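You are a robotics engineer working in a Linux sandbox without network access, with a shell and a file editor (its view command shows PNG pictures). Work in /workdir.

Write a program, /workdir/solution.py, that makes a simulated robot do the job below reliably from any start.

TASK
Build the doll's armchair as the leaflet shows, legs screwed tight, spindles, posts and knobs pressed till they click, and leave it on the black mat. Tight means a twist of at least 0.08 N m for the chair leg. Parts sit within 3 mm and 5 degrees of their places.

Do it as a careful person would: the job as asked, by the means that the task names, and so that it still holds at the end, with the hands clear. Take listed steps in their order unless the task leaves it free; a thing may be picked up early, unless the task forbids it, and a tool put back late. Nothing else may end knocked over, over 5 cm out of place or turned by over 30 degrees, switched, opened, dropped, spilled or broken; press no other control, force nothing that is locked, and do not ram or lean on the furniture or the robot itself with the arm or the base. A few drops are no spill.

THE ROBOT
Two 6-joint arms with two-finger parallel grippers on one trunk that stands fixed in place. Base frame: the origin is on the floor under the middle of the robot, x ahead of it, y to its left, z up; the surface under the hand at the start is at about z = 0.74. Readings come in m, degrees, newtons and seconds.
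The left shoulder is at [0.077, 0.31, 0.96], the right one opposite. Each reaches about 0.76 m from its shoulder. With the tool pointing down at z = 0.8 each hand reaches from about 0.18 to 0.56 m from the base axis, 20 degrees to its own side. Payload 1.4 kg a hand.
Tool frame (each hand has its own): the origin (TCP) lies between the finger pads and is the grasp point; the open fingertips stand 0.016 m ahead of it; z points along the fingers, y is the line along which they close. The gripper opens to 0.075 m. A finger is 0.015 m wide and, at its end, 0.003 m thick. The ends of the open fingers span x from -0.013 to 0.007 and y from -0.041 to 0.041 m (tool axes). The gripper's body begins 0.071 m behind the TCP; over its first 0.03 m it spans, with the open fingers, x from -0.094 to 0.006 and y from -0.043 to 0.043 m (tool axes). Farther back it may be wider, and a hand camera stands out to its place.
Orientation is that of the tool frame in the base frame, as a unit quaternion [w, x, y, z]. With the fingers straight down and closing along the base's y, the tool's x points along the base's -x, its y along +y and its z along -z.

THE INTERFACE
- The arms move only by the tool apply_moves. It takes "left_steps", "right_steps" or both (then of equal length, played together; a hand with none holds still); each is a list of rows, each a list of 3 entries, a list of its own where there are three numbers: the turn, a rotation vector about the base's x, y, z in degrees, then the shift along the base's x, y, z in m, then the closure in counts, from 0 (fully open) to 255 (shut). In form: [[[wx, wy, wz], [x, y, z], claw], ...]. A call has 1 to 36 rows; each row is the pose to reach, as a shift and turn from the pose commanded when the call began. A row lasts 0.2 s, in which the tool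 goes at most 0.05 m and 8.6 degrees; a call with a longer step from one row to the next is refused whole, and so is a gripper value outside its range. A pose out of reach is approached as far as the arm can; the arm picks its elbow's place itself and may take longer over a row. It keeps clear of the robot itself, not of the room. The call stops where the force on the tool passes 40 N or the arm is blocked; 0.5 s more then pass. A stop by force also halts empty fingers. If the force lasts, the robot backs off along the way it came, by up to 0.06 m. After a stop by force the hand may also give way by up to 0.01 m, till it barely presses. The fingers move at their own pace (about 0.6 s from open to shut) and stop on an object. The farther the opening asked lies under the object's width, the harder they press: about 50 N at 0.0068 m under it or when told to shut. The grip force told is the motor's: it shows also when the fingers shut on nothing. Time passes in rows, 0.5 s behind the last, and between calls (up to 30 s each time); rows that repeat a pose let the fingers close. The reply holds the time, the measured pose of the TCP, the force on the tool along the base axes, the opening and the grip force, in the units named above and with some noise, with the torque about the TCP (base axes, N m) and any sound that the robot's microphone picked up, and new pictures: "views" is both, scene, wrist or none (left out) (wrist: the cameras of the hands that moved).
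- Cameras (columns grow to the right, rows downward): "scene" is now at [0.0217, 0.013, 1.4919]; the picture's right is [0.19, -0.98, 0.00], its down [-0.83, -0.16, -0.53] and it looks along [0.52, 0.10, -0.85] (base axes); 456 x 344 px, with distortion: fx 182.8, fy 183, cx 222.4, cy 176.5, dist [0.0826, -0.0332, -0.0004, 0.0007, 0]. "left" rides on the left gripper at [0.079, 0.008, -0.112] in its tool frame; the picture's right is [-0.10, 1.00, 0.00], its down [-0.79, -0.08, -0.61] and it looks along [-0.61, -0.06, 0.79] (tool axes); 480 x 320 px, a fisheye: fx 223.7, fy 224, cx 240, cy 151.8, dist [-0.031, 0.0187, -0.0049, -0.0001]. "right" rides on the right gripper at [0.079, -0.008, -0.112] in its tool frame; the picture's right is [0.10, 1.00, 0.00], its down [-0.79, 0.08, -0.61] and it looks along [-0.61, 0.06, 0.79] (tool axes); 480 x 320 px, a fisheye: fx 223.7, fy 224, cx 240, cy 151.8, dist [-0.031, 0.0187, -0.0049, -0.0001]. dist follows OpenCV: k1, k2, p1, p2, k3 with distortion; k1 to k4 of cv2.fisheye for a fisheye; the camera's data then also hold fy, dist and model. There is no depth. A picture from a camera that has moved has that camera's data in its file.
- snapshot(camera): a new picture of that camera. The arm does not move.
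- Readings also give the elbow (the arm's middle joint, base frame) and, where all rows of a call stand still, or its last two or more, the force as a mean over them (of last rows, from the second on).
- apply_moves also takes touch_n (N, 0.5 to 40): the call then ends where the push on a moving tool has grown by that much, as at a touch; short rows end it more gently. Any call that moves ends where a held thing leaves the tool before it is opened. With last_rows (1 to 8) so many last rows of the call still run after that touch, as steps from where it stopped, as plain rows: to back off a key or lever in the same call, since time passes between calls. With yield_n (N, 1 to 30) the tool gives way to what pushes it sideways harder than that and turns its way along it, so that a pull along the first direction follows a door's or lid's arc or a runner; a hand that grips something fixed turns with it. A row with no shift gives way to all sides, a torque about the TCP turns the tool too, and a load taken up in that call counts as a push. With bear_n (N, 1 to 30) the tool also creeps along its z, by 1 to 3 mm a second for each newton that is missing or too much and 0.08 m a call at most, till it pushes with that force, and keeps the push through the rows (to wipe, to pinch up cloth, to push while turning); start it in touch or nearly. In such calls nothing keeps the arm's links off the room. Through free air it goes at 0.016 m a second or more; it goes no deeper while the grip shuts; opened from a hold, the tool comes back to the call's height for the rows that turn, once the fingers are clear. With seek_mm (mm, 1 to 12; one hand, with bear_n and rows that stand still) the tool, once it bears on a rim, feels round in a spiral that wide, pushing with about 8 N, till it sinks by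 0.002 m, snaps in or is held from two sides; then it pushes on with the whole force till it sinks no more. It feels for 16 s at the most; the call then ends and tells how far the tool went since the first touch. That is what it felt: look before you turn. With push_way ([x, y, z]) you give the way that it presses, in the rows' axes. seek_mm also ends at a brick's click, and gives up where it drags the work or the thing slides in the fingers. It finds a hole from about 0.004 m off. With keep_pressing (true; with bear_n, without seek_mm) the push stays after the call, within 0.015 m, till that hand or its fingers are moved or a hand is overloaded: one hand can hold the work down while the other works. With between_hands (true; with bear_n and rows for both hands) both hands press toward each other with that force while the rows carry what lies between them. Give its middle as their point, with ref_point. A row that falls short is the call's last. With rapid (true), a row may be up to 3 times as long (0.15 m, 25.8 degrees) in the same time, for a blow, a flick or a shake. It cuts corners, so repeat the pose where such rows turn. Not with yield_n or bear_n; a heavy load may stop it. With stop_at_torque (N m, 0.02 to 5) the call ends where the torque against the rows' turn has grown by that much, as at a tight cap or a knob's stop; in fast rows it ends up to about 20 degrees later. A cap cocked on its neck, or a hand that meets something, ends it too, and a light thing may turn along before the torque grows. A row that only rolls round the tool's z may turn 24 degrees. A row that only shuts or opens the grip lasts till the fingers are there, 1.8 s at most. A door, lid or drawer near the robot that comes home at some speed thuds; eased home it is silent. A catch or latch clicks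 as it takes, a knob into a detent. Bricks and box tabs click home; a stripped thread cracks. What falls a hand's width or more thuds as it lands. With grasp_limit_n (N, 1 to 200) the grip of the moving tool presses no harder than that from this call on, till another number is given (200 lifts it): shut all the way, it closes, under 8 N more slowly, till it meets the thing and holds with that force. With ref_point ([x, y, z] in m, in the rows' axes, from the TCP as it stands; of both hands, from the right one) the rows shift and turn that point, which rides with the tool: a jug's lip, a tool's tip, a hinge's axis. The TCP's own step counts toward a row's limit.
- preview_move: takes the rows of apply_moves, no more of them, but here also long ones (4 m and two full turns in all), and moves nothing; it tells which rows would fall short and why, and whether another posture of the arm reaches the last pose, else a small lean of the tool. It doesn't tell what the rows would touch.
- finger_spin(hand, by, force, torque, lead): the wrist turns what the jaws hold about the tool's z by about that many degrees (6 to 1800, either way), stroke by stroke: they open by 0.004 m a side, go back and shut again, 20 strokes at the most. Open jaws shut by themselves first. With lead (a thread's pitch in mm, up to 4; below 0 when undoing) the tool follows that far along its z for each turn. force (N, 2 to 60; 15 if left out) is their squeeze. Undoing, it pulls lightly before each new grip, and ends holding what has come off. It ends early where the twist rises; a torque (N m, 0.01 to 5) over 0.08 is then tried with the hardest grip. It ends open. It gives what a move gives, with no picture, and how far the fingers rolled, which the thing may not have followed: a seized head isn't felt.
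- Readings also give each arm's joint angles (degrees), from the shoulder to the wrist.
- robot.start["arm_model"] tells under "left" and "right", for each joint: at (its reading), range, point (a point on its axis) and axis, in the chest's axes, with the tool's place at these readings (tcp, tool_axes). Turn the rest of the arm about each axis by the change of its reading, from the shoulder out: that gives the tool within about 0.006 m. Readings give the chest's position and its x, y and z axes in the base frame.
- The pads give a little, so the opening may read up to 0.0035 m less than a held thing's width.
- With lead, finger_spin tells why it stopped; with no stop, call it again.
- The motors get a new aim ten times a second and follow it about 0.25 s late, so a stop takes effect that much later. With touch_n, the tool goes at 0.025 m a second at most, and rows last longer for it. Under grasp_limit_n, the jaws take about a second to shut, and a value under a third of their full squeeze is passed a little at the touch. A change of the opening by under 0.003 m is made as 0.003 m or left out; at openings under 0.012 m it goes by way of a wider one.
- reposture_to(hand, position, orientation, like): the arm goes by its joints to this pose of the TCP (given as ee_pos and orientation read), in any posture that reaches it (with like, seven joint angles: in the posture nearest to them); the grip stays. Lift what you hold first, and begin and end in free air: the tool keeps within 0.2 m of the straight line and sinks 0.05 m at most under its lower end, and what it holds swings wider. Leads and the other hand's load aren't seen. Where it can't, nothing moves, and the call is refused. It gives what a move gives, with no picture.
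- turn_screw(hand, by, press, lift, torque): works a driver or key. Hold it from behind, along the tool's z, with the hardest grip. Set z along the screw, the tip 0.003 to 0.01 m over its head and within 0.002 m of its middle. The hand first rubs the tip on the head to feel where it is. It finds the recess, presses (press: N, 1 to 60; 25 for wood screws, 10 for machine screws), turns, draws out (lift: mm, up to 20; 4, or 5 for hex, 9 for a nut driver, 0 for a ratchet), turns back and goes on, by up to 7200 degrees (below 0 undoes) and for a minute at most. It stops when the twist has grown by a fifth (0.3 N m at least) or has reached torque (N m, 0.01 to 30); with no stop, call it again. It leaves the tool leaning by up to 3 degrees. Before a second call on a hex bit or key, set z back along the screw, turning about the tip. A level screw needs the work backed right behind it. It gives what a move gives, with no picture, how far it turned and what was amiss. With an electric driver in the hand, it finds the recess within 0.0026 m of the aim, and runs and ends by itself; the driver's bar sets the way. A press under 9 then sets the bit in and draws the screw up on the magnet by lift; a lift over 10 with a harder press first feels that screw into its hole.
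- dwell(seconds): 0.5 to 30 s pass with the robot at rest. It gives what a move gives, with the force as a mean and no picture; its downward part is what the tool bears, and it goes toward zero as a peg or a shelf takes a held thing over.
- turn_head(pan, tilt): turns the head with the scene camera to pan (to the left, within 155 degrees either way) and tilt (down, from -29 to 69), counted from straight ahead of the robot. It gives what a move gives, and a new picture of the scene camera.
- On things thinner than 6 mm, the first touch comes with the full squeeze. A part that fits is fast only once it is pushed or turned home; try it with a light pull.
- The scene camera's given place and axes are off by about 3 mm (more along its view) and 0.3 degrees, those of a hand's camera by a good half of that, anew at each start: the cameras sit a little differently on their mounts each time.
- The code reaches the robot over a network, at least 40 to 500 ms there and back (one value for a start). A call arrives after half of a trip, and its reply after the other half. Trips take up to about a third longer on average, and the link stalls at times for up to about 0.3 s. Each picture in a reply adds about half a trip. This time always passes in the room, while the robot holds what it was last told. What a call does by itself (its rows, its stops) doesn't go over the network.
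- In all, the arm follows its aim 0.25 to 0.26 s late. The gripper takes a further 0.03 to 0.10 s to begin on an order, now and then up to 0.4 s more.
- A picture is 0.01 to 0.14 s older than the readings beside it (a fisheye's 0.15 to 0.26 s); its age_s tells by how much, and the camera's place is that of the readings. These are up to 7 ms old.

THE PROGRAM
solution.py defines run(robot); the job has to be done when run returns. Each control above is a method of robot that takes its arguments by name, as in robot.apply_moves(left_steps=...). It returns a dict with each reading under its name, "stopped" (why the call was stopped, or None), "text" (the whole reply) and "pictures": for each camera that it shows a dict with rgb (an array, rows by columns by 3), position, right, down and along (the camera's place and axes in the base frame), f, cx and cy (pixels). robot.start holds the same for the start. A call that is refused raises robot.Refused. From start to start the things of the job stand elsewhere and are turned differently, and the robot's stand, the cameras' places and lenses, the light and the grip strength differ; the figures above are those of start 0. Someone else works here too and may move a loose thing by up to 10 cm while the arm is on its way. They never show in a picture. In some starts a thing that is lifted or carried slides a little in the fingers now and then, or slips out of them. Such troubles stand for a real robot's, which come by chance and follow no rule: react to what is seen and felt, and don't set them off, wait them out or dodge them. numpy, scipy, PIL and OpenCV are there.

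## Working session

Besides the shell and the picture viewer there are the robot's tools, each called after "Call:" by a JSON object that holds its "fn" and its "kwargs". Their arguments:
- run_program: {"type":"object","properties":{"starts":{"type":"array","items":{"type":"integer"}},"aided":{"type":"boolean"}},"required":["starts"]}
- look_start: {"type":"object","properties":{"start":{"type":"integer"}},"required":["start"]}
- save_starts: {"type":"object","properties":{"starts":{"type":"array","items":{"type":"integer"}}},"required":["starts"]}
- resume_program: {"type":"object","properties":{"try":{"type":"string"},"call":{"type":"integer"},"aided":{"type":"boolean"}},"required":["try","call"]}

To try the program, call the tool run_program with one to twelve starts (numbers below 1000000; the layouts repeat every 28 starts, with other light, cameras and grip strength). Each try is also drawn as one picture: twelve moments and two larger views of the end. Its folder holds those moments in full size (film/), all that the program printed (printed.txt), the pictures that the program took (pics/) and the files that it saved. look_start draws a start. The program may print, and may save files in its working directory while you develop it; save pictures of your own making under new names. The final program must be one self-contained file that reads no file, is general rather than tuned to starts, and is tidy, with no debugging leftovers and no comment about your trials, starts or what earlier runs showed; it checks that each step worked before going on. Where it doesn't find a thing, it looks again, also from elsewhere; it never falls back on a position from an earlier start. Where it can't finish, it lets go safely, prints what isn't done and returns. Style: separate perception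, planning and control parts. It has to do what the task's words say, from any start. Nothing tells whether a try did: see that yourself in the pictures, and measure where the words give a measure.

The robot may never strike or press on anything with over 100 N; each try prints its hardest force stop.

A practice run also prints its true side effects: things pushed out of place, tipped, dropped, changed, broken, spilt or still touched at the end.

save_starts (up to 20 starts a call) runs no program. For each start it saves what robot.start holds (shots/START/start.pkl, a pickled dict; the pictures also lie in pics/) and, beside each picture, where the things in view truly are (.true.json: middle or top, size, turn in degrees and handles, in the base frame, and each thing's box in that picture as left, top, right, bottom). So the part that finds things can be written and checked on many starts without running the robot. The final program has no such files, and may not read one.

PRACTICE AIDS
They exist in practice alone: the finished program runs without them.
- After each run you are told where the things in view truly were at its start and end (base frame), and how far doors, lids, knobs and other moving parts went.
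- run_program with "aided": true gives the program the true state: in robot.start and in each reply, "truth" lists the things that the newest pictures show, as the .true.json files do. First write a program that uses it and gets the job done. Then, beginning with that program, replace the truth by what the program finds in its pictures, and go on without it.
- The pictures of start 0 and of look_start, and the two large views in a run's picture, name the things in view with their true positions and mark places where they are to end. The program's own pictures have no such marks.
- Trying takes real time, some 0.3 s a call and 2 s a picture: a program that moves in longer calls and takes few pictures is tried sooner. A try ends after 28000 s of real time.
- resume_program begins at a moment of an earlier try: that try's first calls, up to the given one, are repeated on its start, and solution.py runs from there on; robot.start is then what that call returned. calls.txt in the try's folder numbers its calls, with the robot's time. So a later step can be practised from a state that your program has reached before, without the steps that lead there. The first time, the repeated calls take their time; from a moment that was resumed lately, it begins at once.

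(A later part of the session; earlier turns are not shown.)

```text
start 60: the program ran to its end; ended at 2319 s after 1101 calls; force stops 0; side effects: none; picture: runs/018_start60/film.png
truly, at the start (base frame, m): black mat top [0.43, -0.012, 0.742], turned -90.0 degrees; chair seat middle [0.45, -0.012, 0.757], turned 90.0 degrees; chair arm middle [0.333, 0.307, 0.747], turned 134.0 degrees; chair arm middle [0.51, 0.386, 0.747], turned 86.0 degrees; crest rail middle [0.314, -0.323, 0.753], turned 145.0 degrees; chair leg middle [0.54, 0.327, 0.796], turned 90.0 degrees; chair leg middle [0.54, 0.271, 0.796], turned 90.0 degrees; chair leg middle [0.54, 0.215, 0.796], turned 90.0 degrees; chair leg middle [0.54, 0.159, 0.796], turned 90.0 degrees; dark back spindle middle [0.43, -0.202, 0.826], turned -90.0 degrees; dark back spindle middle [0.43, -0.247, 0.826], turned -90.0 degrees; dark back spindle middle [0.43, -0.293, 0.826], turned -90.0 degrees; tall back post middle [0.54, -0.296, 0.84], turned -90.0 degrees; tall back post middle [0.54, -0.345, 0.84], turned -90.0 degrees; short arm post middle [0.54, -0.2, 0.789], turned -90.0 degrees; short arm post middle [0.54, -0.248, 0.789], turned -90.0 degrees
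truly, at the end (base frame, m): chair seat middle [0.429, -0.009, 0.846], turned -119.0 degrees; chair arm middle [0.402, -0.067, 0.922], turned -119.0 degrees; chair arm middle [0.464, 0.046, 0.922], turned -119.0 degrees; crest rail middle [0.476, -0.034, 1.007], turned -119.0 degrees; chair leg middle [0.412, 0.074, 0.792], turned -164.0 degrees; chair leg middle [0.35, -0.038, 0.792], turned -104.0 degrees; chair leg middle [0.45, -0.093, 0.792], turned -135.0 degrees; chair leg middle [0.512, 0.019, 0.792], turned -60.0 degrees; dark back spindle middle [0.49, -0.008, 0.926], turned -29.0 degrees; dark back spindle middle [0.476, -0.034, 0.926], turned -28.0 degrees; dark back spindle middle [0.461, -0.061, 0.926], turned -29.0 degrees; tall back post middle [0.507, 0.022, 0.94], turned -16.0 degrees; tall back post middle [0.445, -0.09, 0.94], turned -45.0 degrees; short arm post middle [0.43, 0.064, 0.889], turned -43.0 degrees; short arm post middle [0.368, -0.048, 0.889], turned -44.0 degrees; acorn knob middle [0.445, -0.09, 1.034], turned -108.0 degrees
0.2 -0. ]
[1083 2289s w3565] left [0.5002 0.0257 1.0308] q [-32.  11. 111. -13.   3.  -4.] lag [ 0.5  0.4 -1.2 -1.4 -0.6  0.9] F [-5.   1.7 -1.3] M [ 0.06  0.03 -0.01] w 36.6 miss [-1.9 -0.5 -3.4] [-0.   0.8  0.4]
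[1084 2290s w3565]   settle True [ 1.1 -0.9  0.9]
[1085 2291s w3567] ##  took left  knob held [0.509 0.022 1.035] x-28 z[0.02 0.   1.  ] lean 74 w 17.6
[1086 2293s w3572] left [0.5038 0.0246 1.0351] q [-32.  11. 112. -17.   3.  -4.] lag [-0.3 -0.3  0.8 -1.   0.4  0.9] F [1.8 0.2 1.8] M [ 0.03  0.14 -0.04] w 17.6 miss [ 1.6 -1.3  3.9] [-0.7 -0.2  0.5]
[1086 2293s w3572]   rel knob pins [[2.1, -0.5, 2.9]] tilt [-0.5 -0.5  0.5] F [1.8 0.2 1.8] click False
[1087 2294s w3576] ##   push 1.3808410357706478 knob pins [[2.3, -0.7, 2.7]] tilt [-0.3 -1.   0.6] F [0.1 0.  3.6] click False 
[1088 2296s w3580] ##   push 2.7616820715412955 knob pins [[1.8, -0.6, 1.6]] tilt [-0.2 -0.9  0.6] F [1.  0.5 3.5] click False 
[1089 2298s w3584] ##   push 4.142523107311943 knob pins [[1.8, -1.0, 1.6]] tilt [-0.2 -0.9  0.5] F [ 1.4 -0.4  5.1] click False 
[1090 2299s w3588] ##   push 5.523364143082591 knob pins [[1.6, -0.7, 0.9]] tilt [-0.2 -0.8  0.6] F [-2.3  1.   5. ] click False 
[1091 2301s w3592] ##   push 6.904205178853239 knob pins [[1.4, -0.7, 0.1]] tilt [-0.1 -0.7  0.6] F [-0.1 -0.6  8.4] click False 
[1092 2303s w3598] apply_moves stopped in row 5 (left hand): the arm was blocked; the commanded pose is now the measured one
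[1092 2303s w3598] ##   push 8.285046214623886 knob pins [[3.9, -1.0, 5.2]] tilt [-0.3 -2.   0.6] F [-0.1  0.1  0.9] click False stopped in row 5 (left hand): the arm was blocked; the commanded pose is now the measured one
[1093 2305s w3602] ##   push None knob pins [[3.4, -0.9, 4.3]] tilt [-0.3 -1.8  0.7] F [-0.7  0.6  0.4] click False 
[1094 2305s w3603] look 0.69/657 | l  r[-0.02  0.04 -0.09] t[-1.   0.1 -0.3] | knob 0.58 r[-0.6   1.54 -1.93] t[-1.1 -0.4  0.2] | seat 0.69 r[ 0.02  0.02 -0.94] t[ 0.3 -0.4 -0.2]
[1096 2310s w3609] left [0.4569 0.0493 1.0391] q [-33.  -0. 123. -16.   4.  -4.] lag [-0.5 -0.8 -0.3 -0.2  1.1 -0.5] F [ 2.2 -1.1 -0.2] M [-0.03 -0.1  -0.02] w 29.6 miss [-1.9  1.  -8.7] [ 0.9  1.2 -0.2]
[1097 2310s w3610] look 0.84/597 | l  r[-0.02 -0.09  0.18] t[ 0.7 -0.1 -0.2] | knob 0.83 r[-0.32  0.19 -0.  ] t[ 0.2 -0.   3.2] | seat 0.83 r[-0.09  0.07  0.17] t[0.7 0.1 0.2]
Trouble: the knob is not home
[1097 2310s w3610] ## GIVING UP the knob is not home
[1101 2319s w3616] ## undone ['1 x knob']
[1101 2319s w3616] ## END cpu 220

start 62: the program ran to its end; ended at 2041 s after 963 calls; force stops 0; side effects: none; picture: runs/018_start62/film.png
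truly, at the start (base frame, m): black mat top [0.43, 0.088, 0.742], turned -90.0 degrees; chair seat middle [0.412, 0.083, 0.757], turned 96.0 degrees; chair arm middle [0.264, 0.179, 0.747], turned 177.0 degrees; chair arm middle [0.489, 0.511, 0.747], turned -44.0 degrees; crest rail middle [0.377, -0.291, 0.753], turned 126.0 degrees; chair leg middle [0.54, 0.427, 0.796], turned 90.0 degrees; chair leg middle [0.54, 0.371, 0.796], turned 90.0 degrees; chair leg middle [0.54, 0.315, 0.796], turned 90.0 degrees; chair leg middle [0.54, 0.259, 0.796], turned 90.0 degrees; dark back spindle middle [0.43, -0.102, 0.826], turned -90.0 degrees; dark back spindle middle [0.43, -0.147, 0.826], turned -90.0 degrees; dark back spindle middle [0.43, -0.193, 0.826], turned -90.0 degrees; tall back post middle [0.54, -0.196, 0.84], turned -90.0 degrees; tall back post middle [0.54, -0.245, 0.84], turned -90.0 degrees; short arm post middle [0.54, -0.1, 0.789], turned -90.0 degrees; short arm post middle [0.54, -0.148, 0.789], turned -90.0 degrees
truly, at the end (base frame, m): chair seat middle [0.432, 0.091, 0.846], turned -134.0 degrees; chair arm middle [0.48, 0.134, 0.922], turned -134.0 degrees; chair arm middle [0.39, 0.043, 0.922], turned -134.0 degrees; crest rail middle [0.47, 0.054, 1.007], turned -134.0 degrees; chair leg middle [0.348, 0.084, 0.792], turned -127.0 degrees; chair leg middle [0.429, 0.004, 0.792], turned -179.0 degrees; dark back spindle middle [0.491, 0.076, 0.926], turned -59.0 degrees; dark back spindle middle [0.47, 0.054, 0.926], turned -45.0 degrees; dark back spindle middle [0.449, 0.033, 0.926], turned -60.0 degrees; tall back post middle [0.515, 0.1, 0.94], turned -29.0 degrees; tall back post middle [0.425, 0.009, 0.94], turned -47.0 degrees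; short arm post middle [0.452, 0.162, 0.889], turned -44.0 degrees; short arm post middle [0.362, 0.07, 0.889], turned -59.0 degrees; acorn knob middle [0.515, 0.1, 1.034], turned 169.0 degrees; acorn knob middle [0.425, 0.009, 1.034], turned 169.0 degrees; red finial middle [0.37, 0.695, 0.751], turned -90.0 degrees
 -0. ] | knob 0.72 r[-0.09 -0.77  0.  ] t[-0.2  0.1 -0.2]
[941 2003s w3204] right [ 0.4092 -0.0164  1.0535] q [ 34.  11.  83.  42.  20. -18.] lag [ 0.1  0.4  0.7 -1.9  0.5  1. ] F [-1.3 -1.8 -0.4] M [-0.04 -0.03 -0.02] w 36.7 miss [-1.2  0.4 -4.2] [-0.6  0.7  0.3]
[942 2003s w3206] look 0.92/130 | r  r[-0.05 -0.    0.06] t[ 0.1 -0.2  0.5] | knob 0.74 r[ 0.25 -0.12  0.  ] t[0.1 0.1 0. ]
[943 2006s w3207] right [0.4195 0.0001 1.0342] q [ 35.  15.  84.  38.  20. -17.] lag [ 0.3  0.5  1.  -2.4 -0.4  1.1] F [ 0.2 -0.9  1. ] M [0.   0.   0.07] w 36.7 miss [-1.  -1.  -3.4] [-0.8  0.7  0.1]
[945 2008s w3209]   settle True [-0.1  0.8  1.4]
[946 2009s w3211] ##  took right  knob held [0.424 0.007 1.035] x61 z[-0.01 -0.01  1.  ] lean 46 w 17.7
[947 2011s w3214] right [0.4214 0.0025 1.0404] q [ 35.  15.  83.  38.  20. -16.] lag [-0.1  1.1 -1.1  0.   0.5  0.2] F [-4.5 -3.  -0.6] M [ 0.06 -0.02  0.  ] w 17.7 miss [-0.   0.4  2.8] [ 0.2 -0.4  0.1]
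[947 2011s w3214]   rel knob pins [[0.4, 0.1, 1.8]] tilt [-0.3 -0.3  0.1] F [-4.5 -3.  -0.6] click False
[948 2013s w3218] ##   push 2.1756481371873546 knob pins [[-0.1, 0.2, 1.4]] tilt [-0.1  0.3  0.2] F [-4.6 -2.5 -0.1] click False 
[949 2014s w3222] ##   push 4.351296274374709 knob pins [[-0.2, 0.4, 1.0]] tilt [-0.1  0.3  0.4] F [-1.6 -1.4  3.7] click False 
[950 2016s w3226] ##   push 6.526944411562064 knob pins [[-0.4, 0.5, 0.4]] tilt [-0.1  0.4  0.4] F [-0.5 -1.   6.9] click False 
[951 2018s w3230] ##   push 8.702592548749418 knob pins [[-0.6, 0.5, -0.6]] tilt [0.1 0.8 0.4] F [-2.2 -1.1  7.9] click False 
[952 2020s w3234] ##   push 10.878240685936774 knob pins [[-1.0, 0.7, -1.5]] tilt [0.2 1.  0.4] F [-0.8 -0.9  9.6] click False 
[953 2022s w3238] ##   push 13.05388882312413 knob pins [[-1.4, 0.6, -2.4]] tilt [0.2 1.1 0.4] F [-0.5 -1.1 13.2] click False 
[954 2024s w3243] apply_moves heard: snap
[954 2024s w3243] ##   push 15.229536960311481 knob pins [[-2.6, 1.0, -4.9]] tilt [0.3 1.4 0.4] F [-2.3 -2.3 13. ] click True 
[955 2025s w3247] ##   push None knob pins [[-0.1, 1.1, -0.3]] tilt [0.2 0.5 0.6] F [-2.9 -2.3 -0.2] click True 
[957 2030s w3251] right [ 0.4013 -0.0275  1.079 ] q [ 33.  10.  79.  49.  22. -19.] lag [-0.4 -1.   0.1 -1.1  0.5  0.2] F [1.6 1.9 1. ] M [-0.04  0.01 -0.08] w 29.6 miss [-1.7  2.3  3.3] [-0.1  0.1  0.4]
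[957 2030s w3251] CHECKPOINT ## mounted knob
[961 2037s w3257] look 0.83/806 | seat 0.74 r[-0.05 -0.07 -0.23] t[ 0.5 -0.3  0.1]
[963 2040s w3259] ## undone []
[963 2040s w3259] ## END cpu 137

start 67: the program ran to its end; ended at 2263 s after 992 calls; force stops 0; side effects: none; picture: runs/018_start67/film.png
truly, at the start (base frame, m): black mat top [0.33, 0.088, 0.742], turned -90.0 degrees; chair seat middle [0.352, 0.095, 0.757], turned 87.0 degrees; chair arm middle [0.366, 0.305, 0.747], turned 15.0 degrees; chair arm middle [0.203, 0.473, 0.747], turned 21.0 degrees; crest rail middle [0.443, -0.331, 0.753], turned -163.0 degrees; chair leg middle [0.44, 0.427, 0.796], turned 90.0 degrees; chair leg middle [0.44, 0.371, 0.796], turned 90.0 degrees; chair leg middle [0.44, 0.315, 0.796], turned 90.0 degrees; chair leg middle [0.44, 0.259, 0.796], turned 90.0 degrees; dark back spindle middle [0.33, -0.102, 0.826], turned -90.0 degrees; dark back spindle middle [0.33, -0.147, 0.826], turned -90.0 degrees; dark back spindle middle [0.33, -0.193, 0.826], turned -90.0 degrees; tall back post middle [0.44, -0.196, 0.84], turned -90.0 degrees; tall back post middle [0.44, -0.245, 0.84], turned -90.0 degrees; short arm post middle [0.44, -0.1, 0.789], turned -90.0 degrees; short arm post middle [0.44, -0.148, 0.789], turned -90.0 degrees
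truly, at the end (base frame, m): chair seat middle [0.317, 0.08, 0.846], turned -104.0 degrees; chair arm middle [0.306, 0.017, 0.922], turned -104.0 degrees; chair arm middle [0.338, 0.141, 0.922], turned -104.0 degrees; crest rail middle [0.368, 0.067, 1.007], turned -104.0 degrees; chair leg middle [0.248, 0.032, 0.792], turned -105.0 degrees; dark back spindle middle [0.376, 0.096, 0.926], turned -44.0 degrees; dark back spindle middle [0.369, 0.067, 0.926], turned -15.0 degrees; dark back spindle middle [0.361, 0.038, 0.926], turned -29.0 degrees; tall back post middle [0.385, 0.129, 0.94], turned 30.0 degrees; tall back post middle [0.353, 0.005, 0.94], turned -29.0 degrees; short arm post middle [0.3, 0.151, 0.889], turned -90.0 degrees; short arm post middle [0.268, 0.027, 0.889], turned -45.0 degrees; acorn knob middle [0.353, 0.005, 1.034], turned 134.0 degrees; acorn knob middle [0.385, 0.129, 1.034], turned 170.0 degrees; red finial middle [0.27, 0.695, 0.751], turned -90.0 degrees; turned pillar middle [0.415, 0.709, 0.827], turned -90.0 degrees
t[ 0.7  0.2 -0.2] | knob 0.84 r[0.03 0.6  0.  ] t[-0.1 -0.1  0.1]
[971 2221s w3511] right [0.3828 0.1232 1.042 ] q [ 66.  21. 109. -38. -51.   7.] lag [-0.3  2.6 -0.9  0.2  0.4 -3.1] F [-2.9 -3.2 -0.3] M [ 0.06 -0.04 -0.02] w 37.0 miss [-0.4  1.7  9.6] [3.7 0.2 0.1]
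[973 2223s w3514]   settle True [ 0.1 -0.5 -0.8]
[974 2225s w3516] ##  took right  knob held [0.392 0.123 1.036] x15 z[0.03 0.01 1.  ] lean 88 w 17.8
[975 2227s w3523] right [0.3825 0.1219 1.0348] q [ 67.  22. 111. -42. -52.   5.] lag [ 0.6  2.7  0.6 -1.8 -0.2 -3.1] F [ 0.5 -0.3  2.3] M [-0.01  0.05  0.01] w 17.8 miss [-0.1  0.2  7.1] [ 3.2  0.5 -0.4]
[975 2227s w3523]   rel knob pins [[0.1, 0.6, 6.1]] tilt [ 3.2 -0.4 -0.4] F [ 0.5 -0.3  2.3] click False
[976 2229s w3527] ##   push 1.8062125120812056 knob pins [[-0.3, 0.5, 2.3]] tilt [ 3.1 -0.3 -0.4] F [0.3 0.3 3. ] click False 
[977 2231s w3531] ##   push 3.612425024162411 knob pins [[-0.4, 0.5, 1.5]] tilt [ 3.  -0.4 -0.3] F [ 0.3 -0.4  3.7] click False 
[978 2233s w3535] ##   push 5.418637536243617 knob pins [[-0.9, 0.7, 1.0]] tilt [ 2.8 -0.4 -0.3] F [-0.1  1.7  5.2] click False 
[979 2235s w3539] ##   push 7.224850048324822 knob pins [[-1.0, 0.6, 0.6]] tilt [ 2.7 -0.3 -0.3] F [1.6 2.4 8.5] click False 
[980 2236s w3543] ##   push 9.031062560406028 knob pins [[-1.0, 0.7, -0.5]] tilt [ 2.6 -0.3 -0.3] F [1.1 0.6 8.7] click False 
[981 2238s w3548] ##   push 10.837275072487234 knob pins [[-1.6, 0.5, -2.2]] tilt [ 2.6 -0.2 -0.2] F [ 2.6  2.7 12. ] click False 
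[982 2240s w3553] ##   push 12.64348758456844 knob pins [[-1.6, 0.5, -2.3]] tilt [ 2.6 -0.2 -0.2] F [ 1.9  2.7 11.4] click False 
[983 2242s w3557] apply_moves heard: snap | stopped in row 5 (right hand): the arm was blocked; the commanded pose is now the measured one
[983 2242s w3557] ##   push 14.449700096649645 knob pins [[-1.6, 0.8, -0.6]] tilt [ 3.2 -0.3 -0.2] F [-0.4 -0.4  1.8] click True stopped in row 5 (right hand): the arm was blocked; the commanded pose is now the measured one
[984 2244s w3561] ##   push None knob pins [[-1.6, 0.8, -0.4]] tilt [ 3.2 -0.4 -0.2] F [ 0.3 -0.2  0.7] click True 
[986 2250s w3568] right [0.3283 0.109  1.0244] q [ 73.  17. 120. -45. -59.   6.] lag [ 0.3 -0.4  0.1 -1.3 -0.3  0.5] F [ 2.3  5.  -0.5] M [-0.07  0.08  0.06] w 29.7 miss [-1.7  0.5 -4. ] [-0.5  0.1  0.1]
[986 2250s w3568] CHECKPOINT ## mounted knob
[990 2260s w3576] look 0.77/661 | seat 0.72 r[-0.03 -0.03  0.36] t[-1.9 -1.3 -0. ]
[992 2263s w3577] ## undone []
[992 2263s w3578] ## END cpu 230

start 68: the program ran to its end; ended at 1922 s after 925 calls; force stops 0; side effects: none; picture: runs/018_start68/film.png
truly, at the start (base frame, m): black mat top [0.43, 0.138, 0.742], turned -90.0 degrees; chair seat middle [0.411, 0.138, 0.757], turned 98.0 degrees; chair arm middle [0.444, 0.312, 0.747], turned 107.0 degrees; chair arm middle [0.439, 0.456, 0.747], turned -46.0 degrees; crest rail middle [0.33, -0.18, 0.753], turned -146.0 degrees; chair leg middle [0.54, 0.477, 0.796], turned 90.0 degrees; chair leg middle [0.54, 0.421, 0.796], turned 90.0 degrees; chair leg middle [0.54, 0.365, 0.796], turned 90.0 degrees; chair leg middle [0.54, 0.309, 0.796], turned 90.0 degrees; dark back spindle middle [0.43, -0.051, 0.826], turned -90.0 degrees;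 dark back spindle middle [0.43, -0.097, 0.826], turned -90.0 degrees; dark back spindle middle [0.43, -0.143, 0.826], turned -90.0 degrees; tall back post middle [0.54, -0.146, 0.84], turned -90.0 degrees; tall back post middle [0.54, -0.194, 0.84], turned -90.0 degrees; short arm post middle [0.54, -0.05, 0.789], turned -90.0 degrees; short arm post middle [0.54, -0.098, 0.789], turned -90.0 degrees
truly, at the end (base frame, m): chair seat middle [0.423, 0.145, 0.846], turned -135.0 degrees; chair arm middle [0.472, 0.186, 0.922], turned -135.0 degrees; chair arm middle [0.381, 0.096, 0.922], turned -135.0 degrees; crest rail middle [0.46, 0.107, 1.007], turned -135.0 degrees; chair leg middle [0.339, 0.139, 0.792], turned -136.0 degrees; chair leg middle [0.419, 0.058, 0.792], turned 164.0 degrees; dark back spindle middle [0.482, 0.128, 0.926], turned -45.0 degrees; dark back spindle middle [0.46, 0.107, 0.926], turned -15.0 degrees; dark back spindle middle [0.439, 0.086, 0.926], turned -76.0 degrees; tall back post middle [0.506, 0.152, 0.94], turned -90.0 degrees; tall back post middle [0.415, 0.062, 0.94], turned -59.0 degrees; short arm post middle [0.444, 0.214, 0.889], turned -106.0 degrees; short arm post middle [0.353, 0.124, 0.889], turned -62.0 degrees; acorn knob middle [0.415, 0.062, 1.034], turned 162.0 degrees; acorn knob middle [0.506, 0.152, 1.034], turned 174.0 degrees; dark segment middle [0.445, -0.685, 0.75], turned -176.0 degrees
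.01] t[-0.1  0.1 -0.1]
[905 1879s w3057]   settle True knob pins [[0.5, -0.5, 13.4]] tilt [ 0.   0.1 -0.1] F [-0.3  2.   0.5] click False
[906 1882s w3062] left [0.4042 0.0638 1.0345] q [-48.  -6. 147. -55.  33.   6.] lag [-0.6  0.6  0.3 -0.2  0.6 -0.1] F [0.6 0.9 2.3] M [ 0.04  0.09 -0.02] w 17.8 miss [-0.4  0.  -1. ] [-0.   0.1 -0.1]
[906 1882s w3062]   rel knob pins [[-0.4, -0.1, 3.9]] tilt [-0.   0.1 -0.1] F [0.6 0.9 2.3] click False
[906 1882s w3062] ##  engaged 12.0 knob pins [[-0.4, -0.1, 3.9]] tilt [-0.   0.1 -0.1] F [0.6 0.9 2.3] click False
[907 1884s w3066] left [0.4047 0.0634 1.0338] q [-48.  -5. 147. -58.  33.   6.] lag [-0.6  0.8  0.6  0.4  0.6  0.1] F [ 0.  -0.8  2.6] M [0.03 0.04 0.04] w 17.8 miss [ 0.1 -0.4  4.3] [-0.5 -0.7 -0.1]
[907 1884s w3066]   rel knob pins [[0.4, -0.4, 3.4]] tilt [-0.3 -0.8 -0.1] F [ 0.  -0.8  2.6] click False
[908 1885s w3069] ##   push 1.6955118658128492 knob pins [[0.5, -0.5, 2.6]] tilt [-0.5 -1.1 -0.1] F [-0.2  0.2  2.8] click False 
[909 1887s w3073] ##   push 3.3910237316256984 knob pins [[0.2, -0.2, 1.8]] tilt [-0.4 -1.1 -0.1] F [-0.1 -0.4  6.5] click False 
[910 1889s w3076] ##   push 5.086535597438548 knob pins [[0.1, -0.3, 1.4]] tilt [-0.3 -1.1 -0.1] F [0.7 0.  5. ] click False 
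[911 1890s w3080] ##   push 6.782047463251397 knob pins [[-0.2, -0.2, 0.8]] tilt [-0.3 -1.  -0.1] F [0.3 0.4 6.4] click False 
[912 1892s w3083] ##   push 8.477559329064245 knob pins [[-0.3, -0.0, -0.7]] tilt [-0.1 -0.8  0. ] F [0.  0.2 8.9] click False 
[913 1894s w3086] ##   push 10.173071194877094 knob pins [[-0.4, -0.0, -2.1]] tilt [ 0.  -0.6  0. ] F [ 0.2 -0.3 10. ] click False 
[914 1896s w3090] apply_moves heard: snap | stopped in row 5 (left hand): the arm was blocked; the commanded pose is now the measured one
[914 1896s w3090] ##   push 11.868583060689945 knob pins [[0.0, -0.6, 0.9]] tilt [-0.3 -1.2 -0.1] F [ 0.4 -0.6  1.1] click True stopped in row 5 (left hand): the arm was blocked; the commanded pose is now the measured one
[915 1898s w3094] ##   push None knob pins [[0.2, -0.5, 1.3]] tilt [-0.2 -1.4 -0.1] F [0.3 0.1 0.1] click True 
[917 1903s w3099] left [0.3525 0.0761 1.0224] q [-55. -14. 157. -57.  41.   7.] lag [-0.8 -0.6  0.4 -0.7  0.8  0.8] F [ 3.3 -1.6 -0.3] M [-0.1  -0.01 -0.04] w 29.8 miss [-0.6  0.5 -3.3] [ 0.4  0.7 -0.2]
[917 1903s w3099] CHECKPOINT ## mounted knob
[923 1919s w3110] look 0.84/808 | seat 0.75 r[-0.04 -0.08 -0.13] t[0.5 0.2 0. ]
[925 1922s w3112] ## undone []
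[925 1922s w3112] ## END cpu 170

start 69: the program ran to its end; ended at 2012 s after 997 calls; force stops 0; side effects: none; picture: runs/018_start69/film.png
truly, at the start (base frame, m): black mat top [0.38, 0.088, 0.742], turned -90.0 degrees; chair seat middle [0.395, 0.095, 0.757], turned 89.0 degrees; chair arm middle [0.248, 0.259, 0.748], turned 14.0 degrees; chair arm middle [0.409, 0.328, 0.747], turned 16.0 degrees; crest rail middle [0.22, -0.013, 0.754], turned -115.0 degrees; chair leg middle [0.49, 0.427, 0.796], turned 90.0 degrees; chair leg middle [0.49, 0.371, 0.796], turned 90.0 degrees; chair leg middle [0.49, 0.315, 0.796], turned 90.0 degrees; chair leg middle [0.49, 0.259, 0.796], turned 90.0 degrees; dark back spindle middle [0.38, -0.102, 0.826], turned -90.0 degrees; dark back spindle middle [0.38, -0.147, 0.826], turned -90.0 degrees; dark back spindle middle [0.38, -0.193, 0.826], turned -90.0 degrees; tall back post middle [0.49, -0.196, 0.84], turned -90.0 degrees; tall back post middle [0.49, -0.245, 0.84], turned -90.0 degrees; short arm post middle [0.49, -0.1, 0.789], turned -90.0 degrees; short arm post middle [0.49, -0.148, 0.789], turned -90.0 degrees
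truly, at the end (base frame, m): chair seat middle [0.374, 0.078, 0.846], turned -164.0 degrees; chair arm middle [0.436, 0.091, 0.922], turned -163.0 degrees; chair arm middle [0.314, 0.055, 0.922], turned -163.0 degrees; crest rail middle [0.389, 0.027, 1.007], turned -164.0 degrees; chair leg middle [0.297, 0.112, 0.792], turned -165.0 degrees; chair leg middle [0.329, 0.003, 0.792], turned 136.0 degrees; dark back spindle middle [0.417, 0.035, 0.926], turned -44.0 degrees; dark back spindle middle [0.389, 0.027, 0.926], turned -74.0 degrees; dark back spindle middle [0.36, 0.018, 0.926], turned -89.0 degrees; tall back post middle [0.45, 0.045, 0.94], turned -29.0 degrees; tall back post middle [0.327, 0.009, 0.94], turned -74.0 degrees; short arm post middle [0.425, 0.129, 0.889], turned -59.0 degrees; short arm post middle [0.302, 0.093, 0.889], turned -58.0 degrees; acorn knob middle [0.45, 0.045, 1.034], turned 145.0 degrees; acorn knob middle [0.327, 0.009, 1.034], turned 133.0 degrees; red finial middle [0.32, 0.695, 0.751], turned -90.0 degrees
  -0.3 -0.2] | knob 0.79 r[-0.35 -0.22  0.  ] t[-0.1  0.2 -0.2]
[974 1976s w3234] right [ 0.3034 -0.0061  1.0549] q [ 55.  -3.  99.  43. -16.  18.] lag [-0.7  0.4  0.5 -1.1  0.8 -0.3] F [-1.3  0.   0.3] M [ 0.    0.   -0.07] w 36.7 miss [-1.1 -1.4 -3.6] [-0.9  0.5 -0. ]
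[975 1976s w3236] look 0.96/187 | r  r[-0.16  0.09 -0.1 ] t[0.6 0.7 0.3] | knob 0.78 r[-0.22  0.08 -0.  ] t[ 0.1 -0.1  0.1]
[976 1978s w3237] right [0.3221 0.006  1.0361] q [ 53.   0. 100.  37. -15.  17.] lag [-0.7  0.4  0.4 -0.6  0.8 -0.2] F [-1.1  0.4  1.6] M [-0.05  0.   -0.04] w 36.7 miss [ 0.  -0.1 -2.2] [-0.4  0.2  0. ]
[979 1981s w3240]   settle False [0.9 2.4 4.8]
[980 1983s w3242] ##  took right  knob held [0.327 0.011 1.036] x31 z[-0.   -0.01  1.  ] lean 46 w 17.5
[981 1984s w3245] right [0.3248 0.0077 1.0435] q [ 53.  -0. 100.  36. -15.  16.] lag [-0.6  0.1  0.6 -0.4  0.6  0. ] F [0.2 1.8 4. ] M [-0.08  0.06 -0.02] w 17.5 miss [0.4 0.3 3.4] [ 0.3 -0.4  0.2]
[981 1984s w3245]   rel knob pins [[0.8, 0.1, 2.4]] tilt [ 0.  -0.6  0.2] F [0.2 1.8 4. ] click False
[982 1986s w3248] ##   push 2.3454659324321865 knob pins [[0.3, 0.5, 1.7]] tilt [ 0.1 -0.5  0.3] F [-0.6 -0.2  4.8] click False 
[983 1987s w3252] ##   push 4.690931864864373 knob pins [[0.2, 0.4, 0.6]] tilt [ 0.1 -0.5  0.4] F [-3.  -1.8  4.2] click False 
[984 1989s w3256] ##   push 7.0363977972965595 knob pins [[-0.2, 0.4, 0.2]] tilt [ 0.2 -0.4  0.6] F [0.  0.9 9.7] click False 
[985 1991s w3259] ##   push 9.381863729728746 knob pins [[-0.2, 0.4, 0.2]] tilt [ 0.2 -0.4  0.6] F [-0.9  0.6 10.8] click False 
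[986 1992s w3263] ##   push 11.727329662160933 knob pins [[-1.0, 0.1, -0.3]] tilt [ 0.1 -0.2  0.6] F [-0.6  0.4 13.3] click False 
[987 1994s w3266] ##   push 14.07279559459312 knob pins [[-2.0, -0.3, -1.7]] tilt [-0.1  0.2  0.6] F [-1.3 -1.5 13.4] click False 
[988 1996s w3269] apply_moves heard: snap
[988 1996s w3269] ##   push 16.418261527025305 knob pins [[-2.9, -0.7, -3.5]] tilt [-0.1  0.4  0.6] F [-3.  -0.5 15.8] click True 
[989 1997s w3273] ##   push None knob pins [[-0.5, 0.5, 0.2]] tilt [ 0.4 -0.5  0.5] F [0.  0.2 2.3] click True 
[991 2002s w3278] right [ 0.2918 -0.0122  1.0798] q [ 56.  -7.  98.  45. -17.  18.] lag [ 0.  -0.6 -1.   0.7 -0.1  0.6] F [1.4 1.3 0.1] M [0.   0.   0.04] w 29.5 miss [0.1 0.8 2.2] [ 0.2 -0.3  0. ]
[991 2002s w3278] CHECKPOINT ## mounted knob
[995 2009s w3284] look 0.84/669 | seat 0.77 r[-0.07 -0.05  0.35] t[-0.6  0.3  0. ]
[997 2012s w3286] ## undone []
[997 2012s w3286] ## END cpu 199

start 71: the program ran to its end; ended at 2007 s after 970 calls; force stops 0; side effects: none; picture: runs/018_start71/film.png
truly, at the start (base frame, m): black mat top [0.43, 0.038, 0.742], turned -90.0 degrees; chair seat middle [0.403, 0.033, 0.757], turned 87.0 degrees; chair arm middle [0.397, 0.224, 0.747], turned 33.0 degrees; chair arm middle [0.361, 0.426, 0.747], turned 79.0 degrees; crest rail middle [0.678, -0.295, 0.753], turned -130.0 degrees; chair leg middle [0.54, 0.377, 0.796], turned 90.0 degrees; chair leg middle [0.54, 0.321, 0.796], turned 90.0 degrees; chair leg middle [0.54, 0.265, 0.796], turned 90.0 degrees; chair leg middle [0.54, 0.209, 0.796], turned 90.0 degrees; dark back spindle middle [0.43, -0.152, 0.826], turned -90.0 degrees; dark back spindle middle [0.43, -0.197, 0.826], turned -90.0 degrees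; dark back spindle middle [0.43, -0.243, 0.826], turned -90.0 degrees; tall back post middle [0.54, -0.246, 0.84], turned -90.0 degrees; tall back post middle [0.54, -0.295, 0.84], turned -90.0 degrees; short arm post middle [0.54, -0.15, 0.789], turned -90.0 degrees; short arm post middle [0.54, -0.198, 0.789], turned -90.0 degrees
truly, at the end (base frame, m): chair seat middle [0.411, 0.042, 0.846], turned -120.0 degrees; chair arm middle [0.384, -0.015, 0.922], turned -120.0 degrees; chair arm middle [0.447, 0.096, 0.922], turned -120.0 degrees; crest rail middle [0.457, 0.016, 1.007], turned -120.0 degrees; chair leg middle [0.332, 0.014, 0.792], turned -135.0 degrees; chair leg middle [0.395, 0.125, 0.792], turned -165.0 degrees; chair leg middle [0.431, -0.043, 0.792], turned 165.0 degrees; dark back spindle middle [0.472, 0.042, 0.926], turned -60.0 degrees; dark back spindle middle [0.457, 0.016, 0.926], turned -30.0 degrees; dark back spindle middle [0.442, -0.01, 0.926], turned -29.0 degrees; tall back post middle [0.489, 0.072, 0.94], turned -16.0 degrees; tall back post middle [0.425, -0.04, 0.94], turned -31.0 degrees; short arm post middle [0.413, 0.115, 0.889], turned -45.0 degrees; short arm post middle [0.349, 0.004, 0.889], turned -45.0 degrees; acorn knob middle [0.425, -0.04, 1.034], turned 122.0 degrees; acorn knob middle [0.489, 0.072, 1.034], turned 113.0 degrees
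 [-0.1  0.2 -0. ] F [-3.1  0.1  0.8] click False
[949 1967s w3206] left [0.4855 0.0797 1.0379] q [-14.   6. 130. -50. -45.  -1.] lag [ 0.   1.1  0.2 -1.1 -0.4  0.4] F [ 0.3 -0.8  1.3] M [0.04 0.02 0.  ] w 17.6 miss [-0.3 -0.2  2.4] [ 0.2 -0.5 -0. ]
[949 1967s w3206]   rel knob pins [[0.1, -0.3, 7.4]] tilt [ 0.5 -0.1 -0. ] F [ 0.3 -0.8  1.3] click False
[949 1967s w3206] ##  engaged 12.0 knob pins [[0.1, -0.3, 7.4]] tilt [ 0.5 -0.1 -0. ] F [ 0.3 -0.8  1.3] click False
[950 1969s w3210] left [0.4852 0.0795 1.0335] q [-14.   7. 130. -51. -45.  -1.] lag [ 0.   1.3  0.3 -1.3 -0.7 -0.3] F [1.2 0.3 1.2] M [0.03 0.06 0.02] w 17.6 miss [-0.6 -0.3  4. ] [ 0.1 -0.5 -0.1]
[950 1969s w3210]   rel knob pins [[0.0, -0.6, 3.1]] tilt [ 0.4 -0.2 -0.1] F [1.2 0.3 1.2] click False
[951 1970s w3215] ##   push 1.7226897375844492 knob pins [[0.5, -0.6, 2.0]] tilt [ 0.3 -0.5 -0.1] F [-2.1  0.2  4. ] click False 
[952 1972s w3220] ##   push 3.4453794751688984 knob pins [[0.3, -1.1, 1.4]] tilt [ 0.3 -0.4 -0.3] F [ 0.1 -0.9  5.4] click False 
[953 1974s w3223] ##   push 5.168069212753347 knob pins [[0.3, -1.1, 0.7]] tilt [ 0.3 -0.4 -0.3] F [-0.6  0.8  5.2] click False 
[954 1975s w3227] ##   push 6.890758950337797 knob pins [[0.3, -1.1, 0.5]] tilt [ 0.2 -0.4 -0.3] F [-0.3  0.2  7. ] click False 
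[955 1977s w3231] ##   push 8.613448687922245 knob pins [[0.1, -1.9, -1.0]] tilt [ 0.  -0.3 -0.5] F [-0.5  0.3  9. ] click False 
[956 1979s w3234] ##   push 10.336138425506695 knob pins [[-0.1, -2.2, -2.1]] tilt [-0.2 -0.  -0.5] F [-0.3  0.5  9.1] click False 
[957 1980s w3238] ##   push 12.058828163091144 knob pins [[-0.1, -2.4, -3.4]] tilt [-0.3  0.  -0.6] F [-0.7 -0.3 14.1] click False 
[958 1982s w3241] ##   push 13.781517900675594 knob pins [[-0.2, -2.6, -4.3]] tilt [-0.5  0.2 -0.6] F [-0.5  1.  13.9] click False 
[959 1984s w3244] apply_moves heard: snap
[959 1984s w3244] ##   push 15.504207638260043 knob pins [[-0.2, -2.8, -5.5]] tilt [-0.7  0.4 -0.7] F [-0.2  0.  15.3] click True 
[960 1986s w3249] ##   push None knob pins [[-0.3, -1.4, 1.2]] tilt [ 0.6 -0.8 -0.6] F [ 3.2 -1.6  1.3] click True 
[962 1990s w3254] left [0.4531 0.1247 1.0271] q [ -7.  -1. 139. -50. -54.  -1.] lag [ 0.   0.  -0.1 -1.  -0.4  0.4] F [-0.5 -1.   0. ] M [ 0.03 -0.02  0.04] w 29.7 miss [-4.2 -0.7 -1.7] [ 0.5  0.6 -0.7]
[962 1990s w3254] CHECKPOINT ## mounted knob
[968 2004s w3265] look 0.81/742 | seat 0.71 r[-0.04  0.06 -0.19] t[ 0.1 -0.6  0.1]
[970 2007s w3267] ## undone []
[970 2007s w3267] ## END cpu 179

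start 72: the program ran to its end; ended at 2628 s after 1117 calls; force stops 0; side effects: none; picture: runs/018_start72/film.png
truly, at the start (base frame, m): black mat top [0.43, -0.012, 0.742], turned -90.0 degrees; chair seat middle [0.418, -0.009, 0.757], turned 98.0 degrees; chair arm middle [0.38, 0.21, 0.747], turned 154.0 degrees; chair arm middle [0.267, 0.237, 0.747], turned 24.0 degrees; crest rail middle [0.362, -0.336, 0.753], turned -85.0 degrees; chair leg middle [0.54, 0.327, 0.796], turned 90.0 degrees; chair leg middle [0.54, 0.271, 0.796], turned 90.0 degrees; chair leg middle [0.54, 0.215, 0.796], turned 90.0 degrees; chair leg middle [0.54, 0.159, 0.796], turned 90.0 degrees; dark back spindle middle [0.43, -0.202, 0.826], turned -90.0 degrees; dark back spindle middle [0.43, -0.247, 0.826], turned -90.0 degrees; dark back spindle middle [0.43, -0.293, 0.826], turned -90.0 degrees; tall back post middle [0.54, -0.296, 0.84], turned -90.0 degrees; tall back post middle [0.54, -0.345, 0.84], turned -90.0 degrees; short arm post middle [0.54, -0.2, 0.789], turned -90.0 degrees; short arm post middle [0.54, -0.248, 0.789], turned -90.0 degrees
truly, at the end (base frame, m): chair seat middle [0.445, -0.004, 0.846], turned -135.0 degrees; chair arm middle [0.493, 0.038, 0.922], turned -135.0 degrees; chair arm middle [0.403, -0.053, 0.922], turned -134.0 degrees; crest rail middle [0.483, -0.041, 1.007], turned 45.0 degrees; chair leg middle [0.361, -0.011, 0.792], turned -120.0 degrees; chair leg middle [0.451, 0.08, 0.792], turned -165.0 degrees; chair leg middle [0.442, -0.091, 0.792], turned -74.0 degrees; dark back spindle middle [0.504, -0.02, 0.926], turned -56.0 degrees; dark back spindle middle [0.483, -0.042, 0.926], turned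 -28.0 degrees; dark back spindle middle [0.462, -0.063, 0.926], turned -44.0 degrees; tall back post middle [0.528, 0.004, 0.94], turned 0.0 degrees; tall back post middle [0.438, -0.087, 0.94], turned -45.0 degrees; short arm post middle [0.465, 0.066, 0.889], turned -45.0 degrees; short arm post middle [0.375, -0.025, 0.889], turned -44.0 degrees; acorn knob middle [0.528, 0.004, 1.034], turned 140.0 degrees; acorn knob middle [0.438, -0.087, 1.034], turned 114.0 degrees
5 -0.1] F [2.4 0.3 1.4] M [-0.05  0.07 -0.02] w 36.7 miss [1.  1.2 1.2] [ 0.1 -0.4  0.1]
[1097 2587s w3859] look 0.97/191 | r  r[-0.1  -0.03 -0.05] t[ 0.2  0.1 -0.2] | knob 0.83 r[-0.07 -0.24  0.  ] t[-0.   0.2 -0.1]
[1098 2590s w3861] right [ 0.4296 -0.0897  1.0405] q [ 27.  20.  70.  61.  10. -15.] lag [ 0.5  0.6  0.8 -1.2 -0.6  1. ] F [ 0.4 -0.3  1.7] M [-0.02  0.07  0.02] w 36.7 miss [1.2 1.3 1. ] [ 0.  -0.4  0.3]
[1098 2590s w3861]   settle True [1.2 1.3 1. ]
[1099 2591s w3863] ##  took right  knob held [ 0.432 -0.087  1.035] x45 z[-0.01 -0.01  1.  ] lean 31 w 17.6
[1100 2593s w3868] right [ 0.4304 -0.0893  1.0397] q [ 27.  20.  70.  61.   9. -14.] lag [ 0.5  1.3 -1.1  0.7 -0.4  0.5] F [-3.  -2.2 -1.1] M [ 0.   -0.06  0.05] w 17.6 miss [-0.2  0.2  3. ] [ 0.2 -0.7 -0. ]
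[1100 2593s w3868]   rel knob pins [[0.2, 0.1, 2.0]] tilt [-0.4 -0.6 -0. ] F [-3.  -2.2 -1.1] click False
[1101 2595s w3872] ##   push 3.434750293555419 knob pins [[-0.2, 0.1, 1.2]] tilt [-0.5 -0.1 -0.1] F [-2.3 -2.2  2.1] click False 
[1102 2597s w3877] ##   push 6.869500587110838 knob pins [[-0.6, 0.2, 0.7]] tilt [-0.4  0.1 -0.1] F [1.7 0.3 9.8] click False 
[1103 2599s w3883] ##   push 10.304250880666256 knob pins [[-0.7, 0.1, 0.1]] tilt [-0.6  0.3 -0.1] F [ 0.4 -0.6  9.6] click False 
[1104 2601s w3887] ##   push 13.739001174221675 knob pins [[-1.2, 0.2, -0.5]] tilt [-0.5  0.5 -0.1] F [-2.3 -1.9 13.2] click False 
[1105 2603s w3892] ##   push 17.173751467777095 knob pins [[-2.0, 0.3, -1.5]] tilt [-0.5  0.8 -0.1] F [ 1.5  0.3 17.9] click False 
[1106 2605s w3896] ##   push 20.608501761332512 knob pins [[-3.3, 0.1, -3.3]] tilt [-0.5  1.3 -0.2] F [-1.3 -2.  19.3] click False 
[1107 2607s w3901] ##   push 24.04325205488793 knob pins [[-3.9, -0.1, -5.7]] tilt [-0.4  1.8 -0.2] F [ 1.5  0.  24.8] click False 
[1108 2609s w3906] apply_moves heard: snap
[1108 2609s w3906] ##   push 27.47800234844335 knob pins [[-4.6, 0.8, -9.1]] tilt [-0.2  2.3 -0.1] F [-2.1 -0.8 23.9] click True 
[1109 2611s w3912] ##   push None knob pins [[0.3, 1.6, -0.1]] tilt [-0.2  0.1 -0.1] F [-2.1 -0.9  0.7] click True 
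[1111 2616s w3918] right [ 0.4091 -0.1059  1.0845] q [ 26.  18.  61.  73.   9. -15.] lag [-0.5 -0.4 -1.2  0.7  0.6 -0.1] F [-3.3 -1.1 -4.6] M [ 0.   -0.1  -0.05] w 29.5 miss [-0.1  1.4  0.1] [ 0.  -0.4  0.2]
[1111 2616s w3918] CHECKPOINT ## mounted knob
[1115 2624s w3926] look 0.85/803 | seat 0.78 r[-0.05 -0.02 -0.03] t[ 0.2 -0.2  0.1]
[1117 2628s w3929] ## undone []
[1117 2628s w3929] ## END cpu 234
```

```bash
cd /workdir; for s in 61 63 81 56 58 60 62 67 68 69 71 72; do echo "== $s  blocked: $(grep -ac 'apply_moves.*blocked' runs/018_start$s/printed.txt)"; grep -a "## TROUBLE" runs/018_start$s/printed.txt | sed 's/ w[0-9]*\] ## TROUBLE/]/; s/ < persist//' | cut -c1-130; done; cat /tmp/mockall.txt | grep -v "^start" | head -30; grep -c "true mounted 16" /tmp/mockall.txt
```

```text
== 61  blocked: 4
[842 1726s] the knob is not home verify < insert < mount
[871 1773s] the knob is not home verify < insert < mount
[895 1806s] the seat is not where it should be look < watch < insert < mount
[918 1860s] the knob is not home verify < insert < mount
== 63  blocked: 4
[852 1777s] the crest does not find its place engage < insert < mount
[898 1888s] the crest does not find its place engage < insert < mount
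[930 1942s] the knob is not where it should be check < glide < pick_up < bring < mount
[966 2016s] the knob is not home verify < insert < mount
[1030 2122s] the knob is not home verify < insert < mount
== 81  blocked: 2
[964 2453s] the knob is not home verify < insert < mount
[995 2519s] the knob is not home verify < insert < mount
[1109 2806s] the knob is not found find < bring < mount
[1192 3028s] the knob is not found find < bring < mount
[1263 3222s] the knob is not found find < bring < mount
== 56  blocked: 0
[398 977s] the seat is not where it should be look < carry_by_leg < stand_chair
[410 1004s] the chair is not found find_chair < find_again < recover
[415 1022s] the seat is not where it should be look < take < tumble < carry_by_leg < stand_chair
[426 1048s] the chair is not found find_chair < find_again < recover
[432 1084s] the seat is not where it should be look < take < tumble < carry_by_leg < stand_chair
== 58  blocked: 6
[426 1057s] the seat is not where it should be check < glide < bear < tumble < stand_up < stand_chair
[830 1928s] the crest is not where it should be look < watch < present < mount
[920 2121s] the knob does not find its place engage < insert < mount
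[960 2192s] the knob is not home verify < insert < mount
[985 2241s] the knob is not where it should be look < watch < insert < mount
[1003 2290s] the knob is not home verify < insert < mount
[1030 2341s] the knob is not home verify < insert < mount
== 60  blocked: 6
[75 174s] a straight move is out of the right hand's reach glide < glide < arc < screw < mount
[80 183s] the leg is not where it should be look < screw < mount
[545 1229s] the spindle does not find its place engage < insert < mount
[981 2104s] the knob is not home verify < insert < mount
[1003 2144s] the knob is not home verify < insert < mount
[1027 2188s] the knob is not home verify < insert < mount
[1051 2226s] the knob is not home verify < insert < mount
[1073 2265s] the knob is not home verify < insert < mount
== 62  blocked: 7
[521 1181s] the tall post is not home verify < insert < mount
[791 1728s] the knob is not home verify < insert < mount
[858 1858s] the knob is not home verify < insert < mount
[885 1909s] the knob is not home verify < insert < mount
[910 1949s] the knob is not home verify < insert < mount
[935 1992s] the knob is not home verify < insert < mount
== 67  blocked: 5
[824 1890s] the knob is not home verify < insert < mount
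[908 2108s] the knob is not home verify < insert < mount
[937 2160s] the knob is not home verify < insert < mount
[962 2203s] the knob is not home verify < insert < mount
== 68  blocked: 2
[864 1802s] the knob is not home verify < insert < mount
== 69  blocked: 3
[881 1814s] the knob is not home verify < insert < mount
[907 1856s] the knob is not home verify < insert < mount
[966 1959s] the knob is not home verify < insert < mount
== 71  blocked: 3
[141 348s] the leg is not where it should be look < take < take_as_planned < pick_up < bring < mount
[419 945s] the seat is not where it should be look < carry_by_leg < stand_chair
[905 1893s] the knob is not home verify < insert < mount
== 72  blocked: 6
[436 1096s] the seat is not where it should be look < carry_by_leg < stand_chair
[908 2211s] the knob is not home verify < insert < mount
[937 2270s] the knob is not home verify < insert < mount
[960 2311s] the knob is not home verify < insert < mount
[1042 2479s] the knob is not home verify < insert < mount
[1067 2529s] the knob is not home verify < insert < mount
[1090 2572s] the knob is not home verify < insert < mount
      1 start 0: robot 1204s calls 568 pics 163 cpu 131 takes 22 true mounted 16 yaw -30 [-0.011  0.   ]
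      1 start 1: robot 1167s calls 552 pics 165 cpu 95 takes 20 true mounted 16 yaw -75 [-0.011 -0.022]
      1 start 2: robot 1171s calls 570 pics 169 cpu 167 takes 21 true mounted 16 yaw -75 [-0.001 -0.011]
      1 start 3: robot 1265s calls 605 pics 173 cpu 222 takes 24 true mounted 16 yaw -30 [-0.011  0.   ]
      1 start 4: robot 1233s calls 592 pics 167 cpu 138 takes 23 true mounted 16 yaw -30 [-0.011  0.001]
      1 start 5: robot 1094s calls 528 pics 161 cpu 78 takes 19 true mounted 16 yaw -75 [ 0.011 -0.001]
      1 start 6: robot 1086s calls 536 pics 159 cpu 98 takes 19 true mounted 16 yaw -45 [-0.    -0.001]
      1 start 7: robot 1241s calls 589 pics 169 cpu 193 takes 23 true mounted 16 yaw -30 [-0.011 -0.011]
      1 start 8: robot 1160s calls 557 pics 165 cpu 138 takes 20 true mounted 16 yaw -75 [-0.001 -0.011]
      1 start 9: robot 1137s calls 555 pics 165 cpu 147 takes 20 true mounted 16 yaw -45 [-0.    -0.001]
      1 start 10: robot 1195s calls 576 pics 169 cpu 141 takes 21 true mounted 16 yaw -75 [-0.012  0.011]
      1 start 11: robot 1112s calls 531 pics 159 cpu 91 takes 19 true mounted 16 yaw -75 [ 0.011 -0.023]
      1 start 12: robot 1197s calls 571 pics 169 cpu 108 takes 21 true mounted 16 yaw -60 [ 0.    -0.011]
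      1 start 13: robot 1207s calls 583 pics 173 cpu 102 takes 22 true mounted 16 yaw -75 [-0.001 -0.011]
      1 start 14: robot 1196s calls 588 pics 171 cpu 144 takes 22 true mounted 16 yaw -45 [-0.    -0.001]
      1 start 15: robot 1123s calls 550 pics 163 cpu 70 takes 20 true mounted 16 yaw -45 [-0.    -0.001]
      1 start 16: robot 1217s calls 581 pics 165 cpu 153 takes 22 true mounted 16 yaw -30 [-0.011  0.   ]
      1 start 17: robot 1121s calls 540 pics 156 cpu 100 takes 19 true mounted 16 yaw -30 [-0.011  0.   ]
      1 start 18: robot 1167s calls 563 pics 165 cpu 172 takes 21 true mounted 16 yaw -75 [-0.011 -0.001]
      1 start 19: robot 1099s calls 525 pics 161 cpu 87 takes 19 true mounted 16 yaw -75 [ 0.011 -0.023]
      1 start 20: robot 1113s calls 535 pics 155 cpu 100 takes 20 true mounted 16 yaw -30 [-0.011  0.   ]
      1 start 21: robot 1126s calls 539 pics 155 cpu 102 takes 20 true mounted 16 yaw -30 [-0.011  0.001]
      1 start 22: robot 1176s calls 554 pics 165 cpu 131 takes 21 true mounted 16 yaw -75 [-0.    -0.011]
      1 start 23: robot 1293s calls 606 pics 174 cpu 165 takes 23 true mounted 16 yaw -60 [-0.    -0.012]
      1 start 24: robot 1307s calls 622 pics 180 cpu 268 takes 24 true mounted 16 yaw -45 [-0.011  0.011]
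      1 start 25: robot 1286s calls 594 pics 175 cpu 166 takes 23 true mounted 16 yaw 0 [-0.022 -0.011]
      1 start 26: robot 1170s calls 563 pics 167 cpu 144 takes 21 true mounted 16 yaw -45 [-0.    -0.001]
      1 start 27: robot 1078s calls 524 pics 155 cpu 107 takes 19 true mounted 16 yaw -45 [0. 0.]
28
```

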